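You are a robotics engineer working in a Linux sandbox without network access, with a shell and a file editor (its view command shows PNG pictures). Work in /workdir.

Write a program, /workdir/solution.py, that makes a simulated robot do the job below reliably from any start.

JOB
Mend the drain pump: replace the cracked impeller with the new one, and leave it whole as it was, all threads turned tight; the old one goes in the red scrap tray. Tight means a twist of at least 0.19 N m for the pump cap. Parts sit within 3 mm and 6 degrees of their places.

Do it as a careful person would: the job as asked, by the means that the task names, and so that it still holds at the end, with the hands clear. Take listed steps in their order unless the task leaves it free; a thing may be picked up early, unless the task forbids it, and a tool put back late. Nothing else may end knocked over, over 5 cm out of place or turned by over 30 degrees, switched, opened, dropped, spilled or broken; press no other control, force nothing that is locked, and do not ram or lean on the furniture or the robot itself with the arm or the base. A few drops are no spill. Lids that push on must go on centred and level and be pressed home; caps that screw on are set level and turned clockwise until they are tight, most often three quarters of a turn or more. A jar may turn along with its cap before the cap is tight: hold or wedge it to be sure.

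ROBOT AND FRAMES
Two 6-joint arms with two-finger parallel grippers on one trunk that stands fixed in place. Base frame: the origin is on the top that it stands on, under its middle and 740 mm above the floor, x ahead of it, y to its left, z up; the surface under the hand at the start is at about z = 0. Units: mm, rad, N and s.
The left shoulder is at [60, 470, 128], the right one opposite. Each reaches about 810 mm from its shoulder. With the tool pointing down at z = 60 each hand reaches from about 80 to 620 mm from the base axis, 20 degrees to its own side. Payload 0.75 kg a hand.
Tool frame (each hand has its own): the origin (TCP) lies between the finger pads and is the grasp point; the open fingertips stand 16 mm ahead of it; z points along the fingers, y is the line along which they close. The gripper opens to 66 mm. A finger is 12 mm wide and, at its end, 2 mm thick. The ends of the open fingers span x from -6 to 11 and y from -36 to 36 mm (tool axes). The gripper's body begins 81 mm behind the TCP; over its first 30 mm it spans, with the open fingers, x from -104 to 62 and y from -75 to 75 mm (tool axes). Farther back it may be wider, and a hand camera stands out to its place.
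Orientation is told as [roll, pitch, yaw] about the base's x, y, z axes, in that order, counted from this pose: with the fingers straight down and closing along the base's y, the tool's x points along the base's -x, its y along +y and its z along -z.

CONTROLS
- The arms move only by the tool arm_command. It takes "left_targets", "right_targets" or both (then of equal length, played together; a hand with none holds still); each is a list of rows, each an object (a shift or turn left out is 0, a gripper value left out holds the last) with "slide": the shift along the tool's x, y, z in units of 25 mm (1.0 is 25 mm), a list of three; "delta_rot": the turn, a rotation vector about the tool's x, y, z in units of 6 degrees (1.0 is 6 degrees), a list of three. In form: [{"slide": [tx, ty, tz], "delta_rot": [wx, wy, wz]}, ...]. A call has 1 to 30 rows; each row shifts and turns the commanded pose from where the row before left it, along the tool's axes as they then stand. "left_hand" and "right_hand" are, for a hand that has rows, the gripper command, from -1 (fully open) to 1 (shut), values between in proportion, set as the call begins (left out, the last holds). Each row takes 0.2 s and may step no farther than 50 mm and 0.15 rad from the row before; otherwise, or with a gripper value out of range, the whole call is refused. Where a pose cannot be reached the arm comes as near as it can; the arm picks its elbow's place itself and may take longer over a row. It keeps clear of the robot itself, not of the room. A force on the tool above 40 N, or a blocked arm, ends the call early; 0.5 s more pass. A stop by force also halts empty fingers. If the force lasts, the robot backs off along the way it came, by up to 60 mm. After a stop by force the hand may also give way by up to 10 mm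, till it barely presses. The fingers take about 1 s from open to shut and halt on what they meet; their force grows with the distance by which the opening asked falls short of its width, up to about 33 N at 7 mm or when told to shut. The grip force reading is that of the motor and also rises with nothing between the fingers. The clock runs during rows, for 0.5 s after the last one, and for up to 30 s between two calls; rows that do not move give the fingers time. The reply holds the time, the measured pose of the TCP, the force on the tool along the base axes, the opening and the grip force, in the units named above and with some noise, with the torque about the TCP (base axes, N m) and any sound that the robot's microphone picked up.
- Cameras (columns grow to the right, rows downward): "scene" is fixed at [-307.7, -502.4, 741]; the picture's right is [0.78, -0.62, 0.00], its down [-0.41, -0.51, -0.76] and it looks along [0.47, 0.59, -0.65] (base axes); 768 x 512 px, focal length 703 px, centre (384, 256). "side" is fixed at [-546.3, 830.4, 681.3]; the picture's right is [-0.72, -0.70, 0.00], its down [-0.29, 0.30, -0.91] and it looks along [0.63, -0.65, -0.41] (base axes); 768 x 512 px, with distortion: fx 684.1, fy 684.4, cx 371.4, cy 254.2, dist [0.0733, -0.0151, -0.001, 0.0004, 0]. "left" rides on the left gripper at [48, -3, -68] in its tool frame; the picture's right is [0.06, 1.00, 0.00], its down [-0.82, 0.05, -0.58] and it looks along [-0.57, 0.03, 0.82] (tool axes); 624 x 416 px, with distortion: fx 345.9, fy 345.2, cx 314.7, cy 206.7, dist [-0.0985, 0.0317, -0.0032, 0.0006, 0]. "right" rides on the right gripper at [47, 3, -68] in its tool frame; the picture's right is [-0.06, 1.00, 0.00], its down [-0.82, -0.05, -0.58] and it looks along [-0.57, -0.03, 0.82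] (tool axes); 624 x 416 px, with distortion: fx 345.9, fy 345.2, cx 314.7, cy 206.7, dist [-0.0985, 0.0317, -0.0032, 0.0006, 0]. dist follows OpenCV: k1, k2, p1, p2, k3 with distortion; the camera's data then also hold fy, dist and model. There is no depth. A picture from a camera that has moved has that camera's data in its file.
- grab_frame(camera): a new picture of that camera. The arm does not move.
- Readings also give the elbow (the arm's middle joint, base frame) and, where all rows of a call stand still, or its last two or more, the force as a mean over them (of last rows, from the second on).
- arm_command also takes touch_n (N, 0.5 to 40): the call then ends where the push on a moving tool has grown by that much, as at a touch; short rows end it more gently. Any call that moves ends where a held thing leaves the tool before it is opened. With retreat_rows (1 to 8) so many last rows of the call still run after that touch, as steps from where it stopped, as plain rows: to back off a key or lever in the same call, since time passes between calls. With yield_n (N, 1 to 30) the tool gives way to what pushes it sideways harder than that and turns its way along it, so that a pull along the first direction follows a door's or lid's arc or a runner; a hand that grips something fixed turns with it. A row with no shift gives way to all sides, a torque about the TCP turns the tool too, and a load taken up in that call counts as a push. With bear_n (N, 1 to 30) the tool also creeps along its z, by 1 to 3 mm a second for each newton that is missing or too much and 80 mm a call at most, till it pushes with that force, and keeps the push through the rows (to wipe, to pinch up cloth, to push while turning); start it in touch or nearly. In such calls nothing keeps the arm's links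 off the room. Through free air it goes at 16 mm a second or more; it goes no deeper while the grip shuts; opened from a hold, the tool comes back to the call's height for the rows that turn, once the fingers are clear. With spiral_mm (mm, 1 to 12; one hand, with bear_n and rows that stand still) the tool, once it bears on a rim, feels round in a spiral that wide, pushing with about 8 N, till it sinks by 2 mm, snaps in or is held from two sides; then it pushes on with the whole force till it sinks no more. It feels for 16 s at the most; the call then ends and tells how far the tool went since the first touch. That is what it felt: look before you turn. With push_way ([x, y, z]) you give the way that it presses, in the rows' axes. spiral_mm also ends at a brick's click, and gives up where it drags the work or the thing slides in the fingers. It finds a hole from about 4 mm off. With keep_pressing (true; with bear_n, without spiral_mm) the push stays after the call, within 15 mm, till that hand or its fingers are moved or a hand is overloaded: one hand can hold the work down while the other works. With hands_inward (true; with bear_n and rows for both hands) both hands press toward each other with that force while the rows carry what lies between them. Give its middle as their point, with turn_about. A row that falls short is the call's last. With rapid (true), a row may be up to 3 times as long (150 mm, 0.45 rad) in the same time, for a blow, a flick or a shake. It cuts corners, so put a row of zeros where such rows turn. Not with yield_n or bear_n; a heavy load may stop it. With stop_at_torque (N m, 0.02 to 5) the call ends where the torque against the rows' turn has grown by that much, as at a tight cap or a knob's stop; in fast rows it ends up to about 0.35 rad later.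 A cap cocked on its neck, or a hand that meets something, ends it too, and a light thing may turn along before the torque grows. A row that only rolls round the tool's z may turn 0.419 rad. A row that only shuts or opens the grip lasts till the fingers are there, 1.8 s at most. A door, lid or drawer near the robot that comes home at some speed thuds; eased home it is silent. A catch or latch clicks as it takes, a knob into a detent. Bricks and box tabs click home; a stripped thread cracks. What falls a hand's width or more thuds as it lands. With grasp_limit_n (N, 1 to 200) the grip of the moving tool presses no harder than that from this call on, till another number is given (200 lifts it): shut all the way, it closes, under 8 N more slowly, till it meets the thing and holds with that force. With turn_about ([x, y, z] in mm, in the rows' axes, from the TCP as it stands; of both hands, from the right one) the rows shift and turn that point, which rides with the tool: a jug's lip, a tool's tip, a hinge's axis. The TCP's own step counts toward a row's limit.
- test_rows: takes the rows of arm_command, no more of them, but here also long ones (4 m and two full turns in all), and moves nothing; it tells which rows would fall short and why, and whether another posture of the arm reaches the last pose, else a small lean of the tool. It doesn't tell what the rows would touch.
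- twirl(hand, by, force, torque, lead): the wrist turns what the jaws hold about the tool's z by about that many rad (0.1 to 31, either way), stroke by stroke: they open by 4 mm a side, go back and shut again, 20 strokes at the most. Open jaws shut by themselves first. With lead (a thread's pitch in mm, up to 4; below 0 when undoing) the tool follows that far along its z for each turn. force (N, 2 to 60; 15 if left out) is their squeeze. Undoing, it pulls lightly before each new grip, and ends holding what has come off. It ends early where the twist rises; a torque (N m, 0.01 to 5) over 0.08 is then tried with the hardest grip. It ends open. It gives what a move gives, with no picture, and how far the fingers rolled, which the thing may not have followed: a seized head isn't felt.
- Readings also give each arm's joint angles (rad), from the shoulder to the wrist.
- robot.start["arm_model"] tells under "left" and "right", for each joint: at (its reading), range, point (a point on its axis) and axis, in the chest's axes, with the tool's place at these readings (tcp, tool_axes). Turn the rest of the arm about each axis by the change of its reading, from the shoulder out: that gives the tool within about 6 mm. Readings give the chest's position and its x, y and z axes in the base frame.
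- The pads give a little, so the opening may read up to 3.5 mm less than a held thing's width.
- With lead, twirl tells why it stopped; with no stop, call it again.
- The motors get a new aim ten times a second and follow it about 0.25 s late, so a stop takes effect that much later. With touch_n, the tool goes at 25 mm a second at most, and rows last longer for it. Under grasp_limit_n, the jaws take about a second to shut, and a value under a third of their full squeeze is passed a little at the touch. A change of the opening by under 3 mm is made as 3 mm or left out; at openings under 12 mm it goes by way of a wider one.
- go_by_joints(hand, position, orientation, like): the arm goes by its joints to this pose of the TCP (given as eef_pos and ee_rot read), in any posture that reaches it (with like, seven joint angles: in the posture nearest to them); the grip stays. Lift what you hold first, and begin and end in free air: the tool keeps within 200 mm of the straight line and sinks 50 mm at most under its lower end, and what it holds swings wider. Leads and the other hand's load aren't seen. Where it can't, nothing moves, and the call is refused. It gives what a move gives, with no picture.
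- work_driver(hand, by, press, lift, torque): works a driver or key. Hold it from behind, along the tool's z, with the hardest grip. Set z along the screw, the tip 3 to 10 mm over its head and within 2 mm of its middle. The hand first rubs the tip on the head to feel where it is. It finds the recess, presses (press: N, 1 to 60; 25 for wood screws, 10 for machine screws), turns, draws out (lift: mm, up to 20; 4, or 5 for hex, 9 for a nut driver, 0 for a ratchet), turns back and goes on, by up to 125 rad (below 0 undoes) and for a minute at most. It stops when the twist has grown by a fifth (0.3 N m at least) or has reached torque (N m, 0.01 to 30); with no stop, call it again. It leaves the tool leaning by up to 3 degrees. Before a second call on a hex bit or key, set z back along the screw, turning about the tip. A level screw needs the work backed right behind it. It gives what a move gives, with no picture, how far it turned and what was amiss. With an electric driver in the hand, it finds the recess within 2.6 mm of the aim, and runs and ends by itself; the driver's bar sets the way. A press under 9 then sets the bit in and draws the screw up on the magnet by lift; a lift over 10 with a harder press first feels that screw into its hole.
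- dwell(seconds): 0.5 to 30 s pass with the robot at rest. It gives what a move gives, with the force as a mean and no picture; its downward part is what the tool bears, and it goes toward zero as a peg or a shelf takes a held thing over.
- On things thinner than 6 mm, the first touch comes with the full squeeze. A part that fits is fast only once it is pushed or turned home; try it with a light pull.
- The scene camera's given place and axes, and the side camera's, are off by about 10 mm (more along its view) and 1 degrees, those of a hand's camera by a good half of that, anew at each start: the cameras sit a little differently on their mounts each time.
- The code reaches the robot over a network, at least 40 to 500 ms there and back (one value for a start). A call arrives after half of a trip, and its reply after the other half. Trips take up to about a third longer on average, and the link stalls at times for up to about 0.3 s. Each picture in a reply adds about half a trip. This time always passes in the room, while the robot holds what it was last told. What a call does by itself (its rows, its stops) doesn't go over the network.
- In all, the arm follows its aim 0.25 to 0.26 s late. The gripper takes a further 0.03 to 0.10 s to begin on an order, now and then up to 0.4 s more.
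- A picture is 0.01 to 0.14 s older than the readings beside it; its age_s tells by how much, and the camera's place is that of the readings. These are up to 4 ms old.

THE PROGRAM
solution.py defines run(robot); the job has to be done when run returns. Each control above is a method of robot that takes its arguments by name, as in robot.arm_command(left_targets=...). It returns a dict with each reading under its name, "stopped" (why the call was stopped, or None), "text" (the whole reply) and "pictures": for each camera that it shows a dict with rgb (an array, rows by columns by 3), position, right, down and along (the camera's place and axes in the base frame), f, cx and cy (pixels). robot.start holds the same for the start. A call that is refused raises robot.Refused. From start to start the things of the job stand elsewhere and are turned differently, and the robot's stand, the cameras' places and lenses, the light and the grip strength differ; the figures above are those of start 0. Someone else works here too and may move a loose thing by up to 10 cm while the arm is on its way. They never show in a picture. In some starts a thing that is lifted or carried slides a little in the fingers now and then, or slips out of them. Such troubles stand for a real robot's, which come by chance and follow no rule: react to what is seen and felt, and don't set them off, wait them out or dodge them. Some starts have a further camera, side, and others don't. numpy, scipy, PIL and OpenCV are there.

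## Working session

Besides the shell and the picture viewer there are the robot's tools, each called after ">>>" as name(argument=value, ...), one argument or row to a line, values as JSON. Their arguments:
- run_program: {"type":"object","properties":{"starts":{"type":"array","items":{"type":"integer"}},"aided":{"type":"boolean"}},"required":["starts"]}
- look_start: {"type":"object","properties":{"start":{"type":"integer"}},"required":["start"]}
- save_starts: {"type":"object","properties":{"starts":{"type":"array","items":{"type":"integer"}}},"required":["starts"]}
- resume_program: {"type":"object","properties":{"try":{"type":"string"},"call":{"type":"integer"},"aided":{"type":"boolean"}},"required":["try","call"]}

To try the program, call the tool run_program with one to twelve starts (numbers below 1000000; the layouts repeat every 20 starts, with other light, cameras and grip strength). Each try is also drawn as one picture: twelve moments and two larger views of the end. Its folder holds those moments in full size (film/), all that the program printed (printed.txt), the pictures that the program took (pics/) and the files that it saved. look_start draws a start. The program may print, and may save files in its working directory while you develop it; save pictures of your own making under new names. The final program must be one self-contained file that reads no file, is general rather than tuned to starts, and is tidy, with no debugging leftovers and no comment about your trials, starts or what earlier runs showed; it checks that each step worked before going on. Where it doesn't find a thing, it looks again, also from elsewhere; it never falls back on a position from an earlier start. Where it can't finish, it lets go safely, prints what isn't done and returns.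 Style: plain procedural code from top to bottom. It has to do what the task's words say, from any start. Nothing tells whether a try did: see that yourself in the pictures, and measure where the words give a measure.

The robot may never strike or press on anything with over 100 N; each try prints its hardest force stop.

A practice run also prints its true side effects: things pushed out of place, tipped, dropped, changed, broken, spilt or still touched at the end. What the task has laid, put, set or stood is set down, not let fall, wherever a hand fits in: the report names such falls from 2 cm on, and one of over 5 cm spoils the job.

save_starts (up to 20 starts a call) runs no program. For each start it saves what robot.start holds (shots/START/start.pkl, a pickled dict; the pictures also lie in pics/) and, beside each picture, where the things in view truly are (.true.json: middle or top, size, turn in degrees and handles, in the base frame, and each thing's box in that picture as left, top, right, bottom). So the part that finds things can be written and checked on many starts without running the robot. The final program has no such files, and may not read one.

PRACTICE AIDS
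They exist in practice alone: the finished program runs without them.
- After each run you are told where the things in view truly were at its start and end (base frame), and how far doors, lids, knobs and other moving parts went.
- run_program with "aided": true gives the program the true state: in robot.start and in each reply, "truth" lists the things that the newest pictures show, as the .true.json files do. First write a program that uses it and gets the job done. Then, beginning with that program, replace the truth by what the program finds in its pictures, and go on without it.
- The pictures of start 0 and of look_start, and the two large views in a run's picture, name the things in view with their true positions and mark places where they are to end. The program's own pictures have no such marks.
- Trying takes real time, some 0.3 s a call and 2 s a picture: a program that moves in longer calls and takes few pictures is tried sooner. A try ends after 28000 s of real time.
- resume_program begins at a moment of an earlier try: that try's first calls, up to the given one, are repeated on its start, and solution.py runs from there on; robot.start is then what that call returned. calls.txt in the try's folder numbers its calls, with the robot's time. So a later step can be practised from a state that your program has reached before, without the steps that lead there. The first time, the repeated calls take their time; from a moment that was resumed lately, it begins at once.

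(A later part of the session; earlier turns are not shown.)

```bash
cd /workdir; ls; ls w runs; cat w/p1_motion.py
```

```text
pics
runs
shots
solution.py
start0
w
runs:
002_start0
003_start0
004_start0
005_start0
006_start0
007_start0
008_start0
009_start0
010_start0
011_start0
012_start1

w:
a1.py
a2.py
a3.py
dev.py
e1.py
e2.py
e3.py
e4.py
e5.py
e6.py
e7.py
e8.py
e9.py
kin.py
m1.png
m2.png
mont.py
p1_motion.py
vis.py
xlib.py
import numpy as np
import cv2
from scipy.ndimage import gaussian_filter, map_coordinates
from scipy.spatial.transform import Rotation

HANDS = ("left", "right")
MOVING_JOINTS = [0, 1, 3, 4, 5, 6]
FINGERS_DOWN = np.diag([-1.0, 1.0, -1.0])
JAW_SPAN = 66.0

STATE = {}
ARMS = {}


class Trouble(Exception):
    """A step did not work out."""


# ---------------------------------------------------------------- geometry

def frame(rotation=np.eye(3), position=(0, 0, 0)):
    result = np.eye(4)
    result[:3, :3] = rotation
    result[:3, 3] = position
    return result


def turn(vector):
    return cv2.Rodrigues(np.asarray(vector, float))[0]


def turn_vector(rotation):
    return Rotation.from_matrix(rotation).as_rotvec()


def level(position, yaw=0.0):
    return frame(turn([0, 0, yaw]), position)


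def upright_tool(position, yaw):
    return frame(turn([0, 0, yaw]) @ FINGERS_DOWN, position)


def carry_over(pose, points):
    return np.asarray(points, float) @ pose[:3, :3].T + pose[:3, 3]


def gap_between(start, end):
    """Shift and turn, in base axes, that lead from one pose to another."""
    return np.r_[end[:3, 3] - start[:3, 3], turn_vector(end[:3, :3] @ start[:3, :3].T)]


def shifted(pose, shift):
    return frame(pose[:3, :3], pose[:3, 3] + shift)


def heading(yaw):
    return np.array([np.cos(yaw), np.sin(yaw), 0.0])


def wrapped(angle, period=2 * np.pi):
    return (angle + period / 2) % period - period / 2


def nearest_rotation(matrix):
    u, _, v = np.linalg.svd(matrix)
    return u @ v


# ---------------------------------------------------------------- arms

def set_up_arm(hand, start):
    model = start["arm_model"][hand]
    chest = frame(nearest_rotation(np.array(start["chest axes"]).T), start["chest position"])
    axes = np.array(model["axis"])[MOVING_JOINTS] @ chest[:3, :3].T
    ARMS[hand] = {
        "at": np.array(model["at"])[MOVING_JOINTS],
        "range": np.array(model["range"])[MOVING_JOINTS],
        "points": carry_over(chest, np.array(model["point"])[MOVING_JOINTS]),
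        "axes": axes / np.linalg.norm(axes, axis=1)[:, None],
        "tool": chest @ frame(nearest_rotation(np.array(model["tool_axes"]).T), model["tcp"]),
        "offset": np.zeros(6),
        "slack": np.array([0.002, 0.015, 0.011, 0.002, 0.006, 0.004]),
    }
    arm = ARMS[hand]
    arm["slack_doubt"] = np.array([np.diag([b ** 2, (0.3 * b) ** 2]) for b in arm["slack"]])
    arm["aim"] = read_pose(hand)


def kinematics(hand, joints):
    """Tool pose and its Jacobian for these joint angles."""
    arm = ARMS[hand]
    chain, axes, points = np.eye(4), [], []
    for axis, point, angle in zip(arm["axes"], arm["points"], joints - arm["at"]):
        axes.append(chain[:3, :3] @ axis)
        points.append(carry_over(chain, point))
        rotation = turn(axis * angle)
        chain = chain @ frame(rotation, point - rotation @ point)
    pose = chain @ arm["tool"]
    return pose, np.vstack([np.cross(axes, pose[:3, 3] - np.array(points)).T, np.transpose(axes)])


def joints_for(hand, pose, near):
    """Joint angles next to `near` that give this pose, or None."""
    joints = np.array(near, float)
    for _ in range(40):
        reached, jacobian = kinematics(hand, joints)
        step = np.linalg.solve(jacobian, gap_between(reached, pose))
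        size = np.abs(step).max()
        joints += step * min(1.0, 0.4 / max(size, 1e-9))
        if size < 1e-5:
            return joints
    return None


def read_pose(hand):
    reading = STATE["reading"]
    rotation = Rotation.from_euler("xyz", reading[hand + "_ee_rot"]).as_matrix()
    return frame(rotation @ FINGERS_DOWN, reading[hand + "_eef_pos"])


def motor_angles(hand, pose=None):
    """Joint angles of the motors, resolved as finely as the pose reading allows."""
    coarse = np.array(STATE["reading"][hand + "_joint angles"])[MOVING_JOINTS]
    fine = joints_for(hand, read_pose(hand) if pose is None else pose, coarse)
    return coarse if fine is None else fine


def tool_pose(hand):
    """Where the tool truly is, by the readings and the calibrated joint offsets."""
    return kinematics(hand, motor_angles(hand) + ARMS[hand]["offset"])[0]


def send(hand, aims, **options):
    """Plays a list of commanded poses; tells whether all of them ran."""
    arm = ARMS[hand]
    for first in range(0, len(aims), 30):
        rows = []
        for aim in aims[first:first + 30]:
            step = np.linalg.inv(arm["aim"]) @ aim
            rows.append({"slide": (step[:3, 3] / 25).tolist(),
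                         "delta_rot": (turn_vector(step[:3, :3]) / np.radians(6)).tolist()})
            arm["aim"] = aim
        reply = STATE["robot"].arm_command(**{hand + "_targets": rows}, **options)
        STATE["reading"] = reply
        if reply["stopped"] or "out of reach" in reply["text"]:
            lose_aim(hand)
            return False
    return True


def lose_aim(hand):
    """After a stop the commanded pose is only known to lie near the tool."""
    arm = ARMS[hand]
    arm["aim"] = read_pose(hand)
    arm["slack_doubt"][:, 0, 0] += arm["slack"] ** 2


def learn_slack(hand, wanted, way):
    """Shares each joint's miss out between the believed command and its friction band."""
    arm = ARMS[hand]
    miss = wanted - motor_angles(hand)
    bias = np.zeros(6)
    for j in np.flatnonzero(way):
        doubt, row = arm["slack_doubt"][j], np.array([1.0, way[j]])
        doubt += np.diag([0.15, 0.05]) ** 2 * arm["slack"][j] ** 2
        gain = doubt @ row / (row @ doubt @ row + 0.0005 ** 2)
        doubt -= np.outer(gain, row @ doubt)
        bias[j] = gain[0] * miss[j]
        arm["slack"][j] = np.clip(arm["slack"][j] + gain[1] * miss[j], 0.001, 0.03)
    arm["aim"] = kinematics(hand, wanted - bias)[0]


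def line_to(hand, goal, step):
    """Motor angles along the straight line from the tool to the goal."""
    arm = ARMS[hand]
    joints = motor_angles(hand) + arm["offset"]
    start = kinematics(hand, joints)[0]
    gap = gap_between(start, goal)
    count = int(max(np.linalg.norm(gap[:3]) / step, np.linalg.norm(gap[3:]) / 0.1)) + 1
    path = [joints]
    for share in np.arange(1, count + 1) / count:
        pose = frame(turn(gap[3:] * share) @ start[:3, :3], start[:3, 3] + gap[:3] * share)
        path.append(joints_for(hand, pose, path[-1]))
        if path[-1] is None:
            raise Trouble("a pose is out of the %s arm's reach" % hand)
    return np.array(path) - arm["offset"]


def follow(hand, path, **options):
    """Runs along motor angles, leading each joint by its friction band and easing off at the end."""
    slack = ARMS[hand]["slack"]
    way, aims = np.zeros(6), []
    for before, joints in zip(path, path[1:]):
        way = np.where(np.abs(joints - before) > 0.0002, np.sign(joints - before), way)
        aims.append(kinematics(hand, joints + way * slack)[0])
    done = send(hand, aims + aims[-1:] * 2 + [kinematics(hand, path[-1])[0]], **options)
    if done:
        learn_slack(hand, path[-1], way)
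    return done


def move(hand, goal, step=20.0, within=None, **options):
    """Straight move of the tool; with `within` (mm) it is repeated till the tool is that near."""
    for _ in range(5):
        if not follow(hand, line_to(hand, goal, step), **options):
            raise Trouble("the %s arm was stopped on its way" % hand)
        gap = gap_between(tool_pose(hand), goal)
        if within is None or np.linalg.norm(gap * [1, 1, 0.5, 60, 60, 30]) < within:
            return


def set_jaws(hand, width, **options):
    send(hand, [ARMS[hand]["aim"]], **{hand + "_hand": 1 - 2 * width / JAW_SPAN}, **options)
    return STATE["reading"][hand + "_opening"]
```

```bash
cd /workdir; cat w/dev.py w/e9.py; cat w/vis.py; cat w/kin.py; cat w/mont.py
```

```text
# ---- development harness
import pickle, time, copy
np.set_printoptions(precision=2, suppress=True, linewidth=220)
LOG=[]
class Proxy:
    def __init__(s,robot):
        s._r=robot; s.start=robot.start; s.Refused=robot.Refused; LOG.clear(); LOG.append(('start',{},robot.start))
    def __getattr__(s,name):
        f=getattr(s._r,name)
        def g(**kw):
            r=f(**kw); LOG.append((name,kw,r)); return r
        return g
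def extra(r):
    return [l for l in r['text'].split('\n') if not l.startswith(('t:','left_','right_','chest','left joints allow','right joints allow'))] or ''
def show(h,tag=''):
    r=STATE['reading']
    print(f"[{len(LOG)-1}] {tag} t={r['t']} {h} p={r[h+'_eef_pos']} rot={np.degrees(r[h+'_ee_rot'])} F={r[h+'_wrist_force']} T={r[h+'_ft_torque']} op={r[h+'_opening']} {extra(r)}")
def tr(name,r=None):
    for o in (r or STATE['robot'].start).get('truth',[]):
        if o['name']==name: return o
def savelog(): pickle.dump(LOG,open('log.pkl','wb'))
def run(robot):
    robot=Proxy(robot); STATE.update(robot=robot,reading=robot.start)
    for h in HANDS: set_up_arm(h,robot.start)
    P=tr('drain pump'); c=np.array(P['centre'][:2]+[0.]); yaw=np.radians(P['yaw'])
    def mv(h,p,y,tag='',**kw):
        g=upright_tool(p,y); n=len(LOG)
        try: move(h,g,**kw)
        except Trouble as e: print('!!',e,extra(STATE['reading'])); return False
        print(h,tag,'calls',len(LOG)-n,'gap',gap_between(tool_pose(h),g)*[1,1,1,57,57,57],'slack',ARMS[h]['slack']*1000); return True
    def snap(h): robot.grab_frame(camera=h)
    try:
        mv('right',[250,-330,260],0.6)
        for h,sg in (('left',1),('right',-1)):
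            sh=np.array([60,470*sg,0]); az=np.arctan2(*(c-sh)[1::-1]); d=heading(az); n=heading(az+np.pi/2)
            if mv(h,c-80*d+[0,0,210],az,'view'): snap(h)
            if h=='left':
                for w in (40,20,66): set_jaws(h,w); snap(h)
            for off,z,dy in ((-60*d,160,0),(-100*d,160,0),(-60*d,160,0),(-60*d+20*n,160,0),(-60*d,160,0),(-60*d,200,0),(-60*d,160,0),(-150*d,140,0),(-60*n-30*d,170,1.2),(60*n-30*d,170,-1.2)):
                if mv(h,c+off+[0,0,z],az+dy,'v',within=0.5,step=10): snap(h)
            if h=='left':
                if mv(h,c+[0,0,160],az-1.5,'over',within=0.5):
                    snap(h)
                    for k in range(4):
                        mv(h,c+[0,0,160],az-1.5+0.785*(k+1),'spin',within=0.5); snap(h)
                    mv(h,c+[0,0,160],az)
                G=tr('green spares tray')
            else: G=tr('red scrap tray')
            g=np.array(G['centre'][:2]+[0.]); a2=-sg*1.3
            mv(h,c-80*d+[0,0,220],az)
            if mv(h,g-60*heading(a2)+[0,0,220],a2,'tray'): snap(h)
            if mv(h,g-30*heading(a2)+[0,0,130],a2,'tray'): snap(h)
            if h=='left':
                g=np.array(tr('new impeller')['centre'][:2]+[0.])
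                if mv(h,g-15*heading(a2)+[0,0,80],a2,'imp'): snap(h)
                mv(h,[250,330,260],-0.6)
    finally: savelog()
import numpy as np, cv2, pickle
from scipy.spatial.transform import Rotation as Rot
from scipy.optimize import least_squares
from scipy.ndimage import map_coordinates, gaussian_filter
np.set_printoptions(precision=2, suppress=True, linewidth=200)
def T(R=np.eye(3),p=(0,0,0)):
    M=np.eye(4); M[:3,:3]=R; M[:3,3]=p; return M
inv=np.linalg.inv
def app(M,P): return np.asarray(P,float)@M[:3,:3].T+M[:3,3]
def Rz(a): return Rot.from_euler('z',a,degrees=True).as_matrix()
def ex(x): return T(Rot.from_rotvec(np.radians(x[3:6])).as_matrix(),x[:3])
def lg(M): return np.r_[M[:3,3],np.degrees(Rot.from_matrix(M[:3,:3]).as_rotvec())]
R0=np.diag([-1.,1.,-1.])
def toolT(r,h): return T(Rot.from_euler('xyz',r[h+'_ee_rot']).as_matrix()@R0,r[h+'_eef_pos'])
def camT(p):
    R=np.array([p['right'],p['down'],p['along']]).T
    u,_,v=np.linalg.svd(R); return T(u@v,p['position'])
def proj(p,Pc):
    Pc=np.atleast_2d(Pc); x=Pc[:,0]/Pc[:,2]; y=Pc[:,1]/Pc[:,2]
    k1,k2,p1,p2,k3=p.get('dist',np.zeros(5)); r2=x*x+y*y; g=1+k1*r2+k2*r2**2+k3*r2**3
    return np.c_[p['f']*(x*g+2*p1*x*y+p2*(r2+2*x*x))+p['cx'],p.get('fy',p['f'])*(y*g+p1*(r2+2*y*y)+2*p2*x*y)+p['cy']]
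def rays(p,uv):
    K=np.array([[p['f'],0,p['cx']],[0,p.get('fy',p['f']),p['cy']],[0,0,1]])
    n=cv2.undistortPointsIter(np.asarray(uv,float).reshape(-1,1,2),K,np.asarray(p.get('dist',np.zeros(5)),float),None,None,(cv2.TERM_CRITERIA_COUNT,30,0)).reshape(-1,2)
    return np.c_[n,np.ones(len(n))]
def circle(r,z,n=72,c=(0,0),a0=0,a1=360):
    a=np.radians(np.linspace(a0,a1,n,endpoint=False))
    return np.c_[c[0]+r*np.cos(a),c[1]+r*np.sin(a),np.full(n,z)],np.c_[-np.sin(a),np.cos(a),np.zeros(n)]
def seg(a,b,n=20):
    a=np.array(a,float);b=np.array(b,float); t=np.linspace(0.04,0.96,n)[:,None]
    return a+t*(b-a),np.tile((b-a)/np.linalg.norm(b-a),(n,1))
def cat(*cs): return np.vstack([c[0] for c in cs]),np.vstack([c[1] for c in cs])
def search(p,uv,nrm,rad):
    img=p.setdefault('_s',gaussian_filter(np.sqrt(p['rgb'].astype(float)+5)*16,(0.7,0.7,0)))
    s=np.arange(-rad-1,rad+1.01,0.25); tg=np.c_[-nrm[:,1],nrm[:,0]]
    prof=0
    for k in (-1.5,0,1.5):
        q=uv[:,None]+s[None,:,None]*nrm[:,None]+k*tg[:,None]
        prof=prof+np.stack([map_coordinates(img[...,c],[q[...,1]-.5,q[...,0]-.5],order=1,mode='nearest') for c in range(3)],-1)/3
    g=np.linalg.norm(prof[:,8:]-prof[:,:-8],axis=2); s=s[4:-4]
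    i=np.argmax(g,1); ok=(i>0)&(i<len(s)-1); i=np.clip(i,1,len(s)-2); k=np.arange(len(i))
    a,b,c=g[k,i-1],g[k,i],g[k,i+1]
    d=s[i]+0.25*0.5*(a-c)/np.minimum(a-2*b+c,-1e-6)
    H,W=img.shape[:2]
    ok&=(uv[:,0]>3)&(uv[:,0]<W-3)&(uv[:,1]>3)&(uv[:,1]<H-3)&(b>12)
    return d,ok,b
def fit(pics,model,x0,rads=(12,8,4,2.5,2),prior=None):
    """model(x)->list of (P,Tan) in camera frames"""
    x=np.array(x0,float)
    for rad in rads:
        obs=[]
        for p,(P,Tn) in zip(pics,model(x)):
            uv=proj(p,P); t=proj(p,P+0.1*Tn)-uv; t/=np.linalg.norm(t,axis=1)[:,None]; n=np.c_[t[:,1],-t[:,0]]
            d,ok,b=search(p,uv,n,rad); obs.append((uv+d[:,None]*n,n,ok))
        def res(x):
            r=[(((proj(p,P)-o[0])*o[1]).sum(1))[o[2]] for p,(P,_),o in zip(pics,model(x),obs)]
            if prior: r.append(prior(x))
            return np.concatenate(r)
        s=least_squares(res,x,loss='cauchy',f_scale=max(0.3,rad/8)); x=s.x
    return x,obs,res(x),s
def draw(p,curves,obs=None,s=2):
    im=cv2.resize(p['rgb'][...,::-1].copy(),None,fx=s,fy=s,interpolation=cv2.INTER_CUBIC)
    if obs is not None:
        for u in obs[0][obs[2]]: cv2.circle(im,(int(u[0]*s*16-8),int(u[1]*s*16-8)),24,(0,255,0),-1,cv2.LINE_AA,4)
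    for P in curves:
        for u in proj(p,P):
            if np.all(np.abs(u)<5000): cv2.circle(im,(int(u[0]*s*16-8),int(u[1]*s*16-8)),14,(0,0,255),-1,cv2.LINE_AA,4)
    return im
def tf(M,c): return app(M,c[0]),c[1]@M[:3,:3].T
def load(d):
    L=pickle.load(open(d+'/log.pkl','rb')); out={}; last=None
    for i,(n,kw,r) in enumerate(L):
        if 'left_eef_pos' in r: last=r
        if n=='grab_frame':
            for c,p in r['pictures'].items(): p['r']=last; p['name']=c; p['truth']=r.get('truth'); out[i]=p
    return L,out
import sys; sys.path.insert(0,'w')
from vis import *
IDX=[0,1,3,4,5,6]
class Arm:
    def __init__(s,start,h):
        m=start['arm_model'][h]; c=np.array(start['chest position'])
        s.at=np.array(m['at'])[IDX]; s.pt=np.array(m['point'])[IDX]+c; s.ax=np.array(m['axis'])[IDX]; s.ax/=np.linalg.norm(s.ax,axis=1)[:,None]
        u,_,v=np.linalg.svd(np.array(m['tool_axes']).T); s.T0=T(u@v,np.array(m['tcp'])+c)
    def fk(s,q):
        M=np.eye(4); A=[];Pt=[]
        for a,p,d in zip(s.ax,s.pt,q-s.at):
            A.append(M[:3,:3]@a); Pt.append(app(M,p)); R=Rot.from_rotvec(a*d).as_matrix(); M=M@T(R,p-R@p)
        M=M@s.T0; A=np.array(A); Pt=np.array(Pt)
        return M,np.vstack([np.cross(A,M[:3,3]-Pt).T,A.T])
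    def ik(s,G,q):
        q=np.array(q,float)
        for i in range(20):
            M,J=s.fk(q); e=np.r_[G[:3,3]-M[:3,3],Rot.from_matrix(G[:3,:3]@M[:3,:3].T).as_rotvec()]
            q+=np.linalg.solve(J,e)
            if np.abs(e).max()<1e-6: break
        return q
def jq(r,h): return np.array(r[h+'_joint angles'])[IDX]
def apply_rows(C,rows):
    for w in rows: C=C@T(Rot.from_rotvec(np.radians(6*np.array(w.get('delta_rot',[0,0,0])))).as_matrix(),25*np.array(w.get('slide',[0,0,0])))
    return C
import sys,cv2,numpy as np
def mont(files,cols,out,scale=1.0,labels=None):
    ims=[]
    for i,f in enumerate(files):
        im=cv2.imread(f) if isinstance(f,str) else f.copy()
        if scale!=1: im=cv2.resize(im,None,fx=scale,fy=scale,interpolation=cv2.INTER_AREA if scale<1 else cv2.INTER_CUBIC)
        lab=labels[i] if labels else (f[-34:] if isinstance(f,str) else str(i))
        cv2.putText(im,lab,(4,14),cv2.FONT_HERSHEY_SIMPLEX,0.45,(0,255,255),1)
        ims.append(im)
    h=max(i.shape[0] for i in ims); w=max(i.shape[1] for i in ims)
    rows=(len(ims)+cols-1)//cols
    M=np.zeros((rows*h,cols*w,3),np.uint8)
    for k,im in enumerate(ims):
        r,c=divmod(k,cols); M[r*h:r*h+im.shape[0],c*w:c*w+im.shape[1]]=im
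    cv2.imwrite(out,M)
if __name__=='__main__':
    mont(sys.argv[4:],int(sys.argv[2]),sys.argv[1],float(sys.argv[3]))
```

```bash
cd /workdir; cat runs/012_start1/printed.txt; ls runs/012_start1/pics | head -100
```

```text
right  calls 1 gap [ 3.    1.5   0.6  -0.33 -0.23 -0.23] slack [ 1.72 14.08 10.11  1.45  5.99  3.44]
left view calls 1 gap [ 0.57  0.3   4.9  -0.75 -0.29  0.15] slack [ 1.81 14.18 10.84  2.16  6.17  3.98]
left v calls 5 gap [-0.25 -0.3  -2.4   0.    0.   -0.02] slack [ 1.8  13.71  5.8   2.41  1.    4.33]
left v calls 5 gap [ 0.48 -0.1   1.6   0.    0.    0.03] slack [ 1.61 12.4   5.47  2.31  1.    4.  ]
left v calls 5 gap [-0.15  0.1   1.7  -0.19 -0.24  0.09] slack [ 1.73 10.8   2.56  2.31  1.31  4.61]
left v calls 3 gap [-0.15 -0.22  0.2   0.    0.   -0.42] slack [ 1.84 12.06  2.29  2.52  1.8   3.11]
left v calls 5 gap [ 0.05  0.3  -0.6   0.15 -0.04 -0.02] slack [ 1.69 12.3   3.56  3.22  3.09  3.59]
left v calls 5 gap [ 0.05 -0.    0.5   0.06 -0.1  -0.08] slack [ 1.81 12.59  5.85  3.05  3.88  3.51]
left v calls 4 gap [-0.05 -0.3  -0.6   0.1   0.06 -0.14] slack [ 1.78 12.16  4.62  2.59  3.46  3.54]
left v calls 4 gap [-0.32  0.15 -0.5   0.2   0.11 -0.02] slack [ 1.72 11.4   4.57  2.59  2.47  2.24]
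left v calls 5 gap [ 0.18 -0.7  -0.6  -0.13  0.1   0.03] slack [ 1.7  12.33  2.99  2.3   1.28  3.41]
left v calls 5 gap [ 0.47  0.1   0.1  -0.01 -0.28  0.03] slack [ 1.83 13.14  3.67  3.05  1.56  2.46]
left over calls 4 gap [-0.1  -0.1  -0.4   0.03  0.16 -0.31] slack [ 1.92 12.96  2.55  2.75  2.16  2.59]
left spin calls 5 gap [ 0.    0.6   2.5  -0.02 -0.11 -0.02] slack [ 1.96 12.15  3.06  2.76  1.54  3.06]
left spin calls 5 gap [ 0.6   0.4   0.3   0.25  0.03 -0.31] slack [ 2.14 12.09  4.59  2.32  1.41  4.01]
left spin calls 5 gap [-0.4   0.5  -0.6   0.16  0.2   0.03] slack [ 2.41 13.03  2.    2.76  1.13  4.29]
left spin calls 1 gap [ 0.    0.3  -0.3   0.22 -0.13  0.03] slack [ 2.41 13.03  1.94  2.47  1.34  4.41]
left  calls 1 gap [-1.4   0.1   2.2  -0.3  -0.04 -0.02] slack [ 2.41 12.26  2.5   2.04  1.74  4.01]
left  calls 1 gap [-0.03 -0.   -1.7   0.39  0.35 -0.02] slack [ 2.23 10.22  2.25  2.36  2.41  3.74]
left tray calls 1 gap [-0.05 -0.69 -1.9   1.09  0.54 -0.12] slack [1.   8.75 2.11 4.25 2.97 1.  ]
left tray calls 1 gap [-0.02 -0.59  0.6   0.21 -0.12 -0.06] slack [2.09 9.04 1.96 4.69 2.63 2.66]
left imp calls 1 gap [ 0.29 -0.85  2.6  -0.39 -0.52  0.11] slack [2.51 7.93 2.19 5.   2.65 3.72]
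left  calls 1 gap [ 1.2  -1.2   1.8   0.17 -0.46 -0.46] slack [1.42 8.2  3.38 5.57 2.78 3.57]
right view calls 1 gap [-5.14 -1.72  4.3   0.84  0.15  0.26] slack [3.26 2.27 1.   1.   5.03 3.41]
right v calls 5 gap [-1.28  0.61  4.7   0.15  0.05  0.15] slack [3.36 4.2  8.08 2.65 6.7  1.66]
right v calls 5 gap [ 1.1   0.75 -3.5  -0.08 -0.15 -0.13] slack [3.61 6.65 7.05 2.34 3.77 1.53]
right v calls 4 gap [-0.18  0.01  0.1   0.05  0.1   0.09] slack [4.32 7.81 6.33 1.66 2.45 2.06]
right v calls 5 gap [ 0.49 -0.13  0.8   0.02 -0.2   0.04] slack [3.21 9.89 4.78 1.33 2.3  1.51]
right v calls 5 gap [ 0.02 -0.49 -0.3  -0.25  0.    0.09] slack [ 2.84 10.65  6.75  1.94  2.21  1.79]
right v calls 4 gap [ 0.02  0.01 -0.5  -0.15  0.08  0.04] slack [ 2.95 11.43  5.06  1.94  2.86  1.13]
right v calls 4 gap [ 0.12  0.01  0.5   0.   -0.   -0.13] slack [ 2.93 11.22  3.8   1.69  1.6   1.54]
right v calls 2 gap [ 0.15 -0.22  0.1   0.1  -0.05 -0.08] slack [ 2.86 10.08  4.16  1.69  1.62  1.8 ]
right v calls 5 gap [-0.1   0.67  0.7   0.19 -0.21 -0.13] slack [2.37 9.45 2.55 2.1  1.54 1.58]
right v calls 5 gap [ 0.02  0.34 -0.8  -0.23  0.02  0.04] slack [2.44 9.5  1.85 1.36 1.51 1.97]
right  calls 1 gap [ 1.96  1.68 -1.6   0.15 -0.08  0.26] slack [2.75 8.88 1.23 1.36 1.18 2.38]
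right tray calls 1 gap [ 0.75 -0.31 -2.2  -0.99  0.27 -0.  ] slack [2.36 7.84 1.   1.36 1.59 2.12]
right tray calls 1 gap [ 0.68 -1.31  0.6  -0.65 -0.41  0.17] slack [3.15 7.78 1.   2.71 1.   3.29]
000_left.json
000_left.png
000_right.json
000_right.png
000_scene.json
000_scene.png
000_side.json
000_side.png
004_left.json
004_left.png
006_left.json
006_left.png
008_left.json
008_left.png
010_left.json
010_left.png
018_left.json
018_left.png
025_left.json
025_left.png
032_left.json
032_left.png
037_left.json
037_left.png
044_left.json
044_left.png
051_left.json
051_left.png
057_left.json
057_left.png
063_left.json
063_left.png
071_left.json
071_left.png
079_left.json
079_left.png
085_left.json
085_left.png
092_left.json
092_left.png
100_left.json
100_left.png
107_left.json
107_left.png
109_left.json
109_left.png
114_left.json
114_left.png
117_left.json
117_left.png
119_left.json
119_left.png
123_right.json
123_right.png
130_right.json
130_right.png
136_right.json
136_right.png
142_right.json
142_right.png
149_right.json
149_right.png
156_right.json
156_right.png
161_right.json
161_right.png
167_right.json
167_right.png
170_right.json
170_right.png
177_right.json
177_right.png
184_right.json
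184_right.png
188_right.json
188_right.png
190_right.json
190_right.png
```

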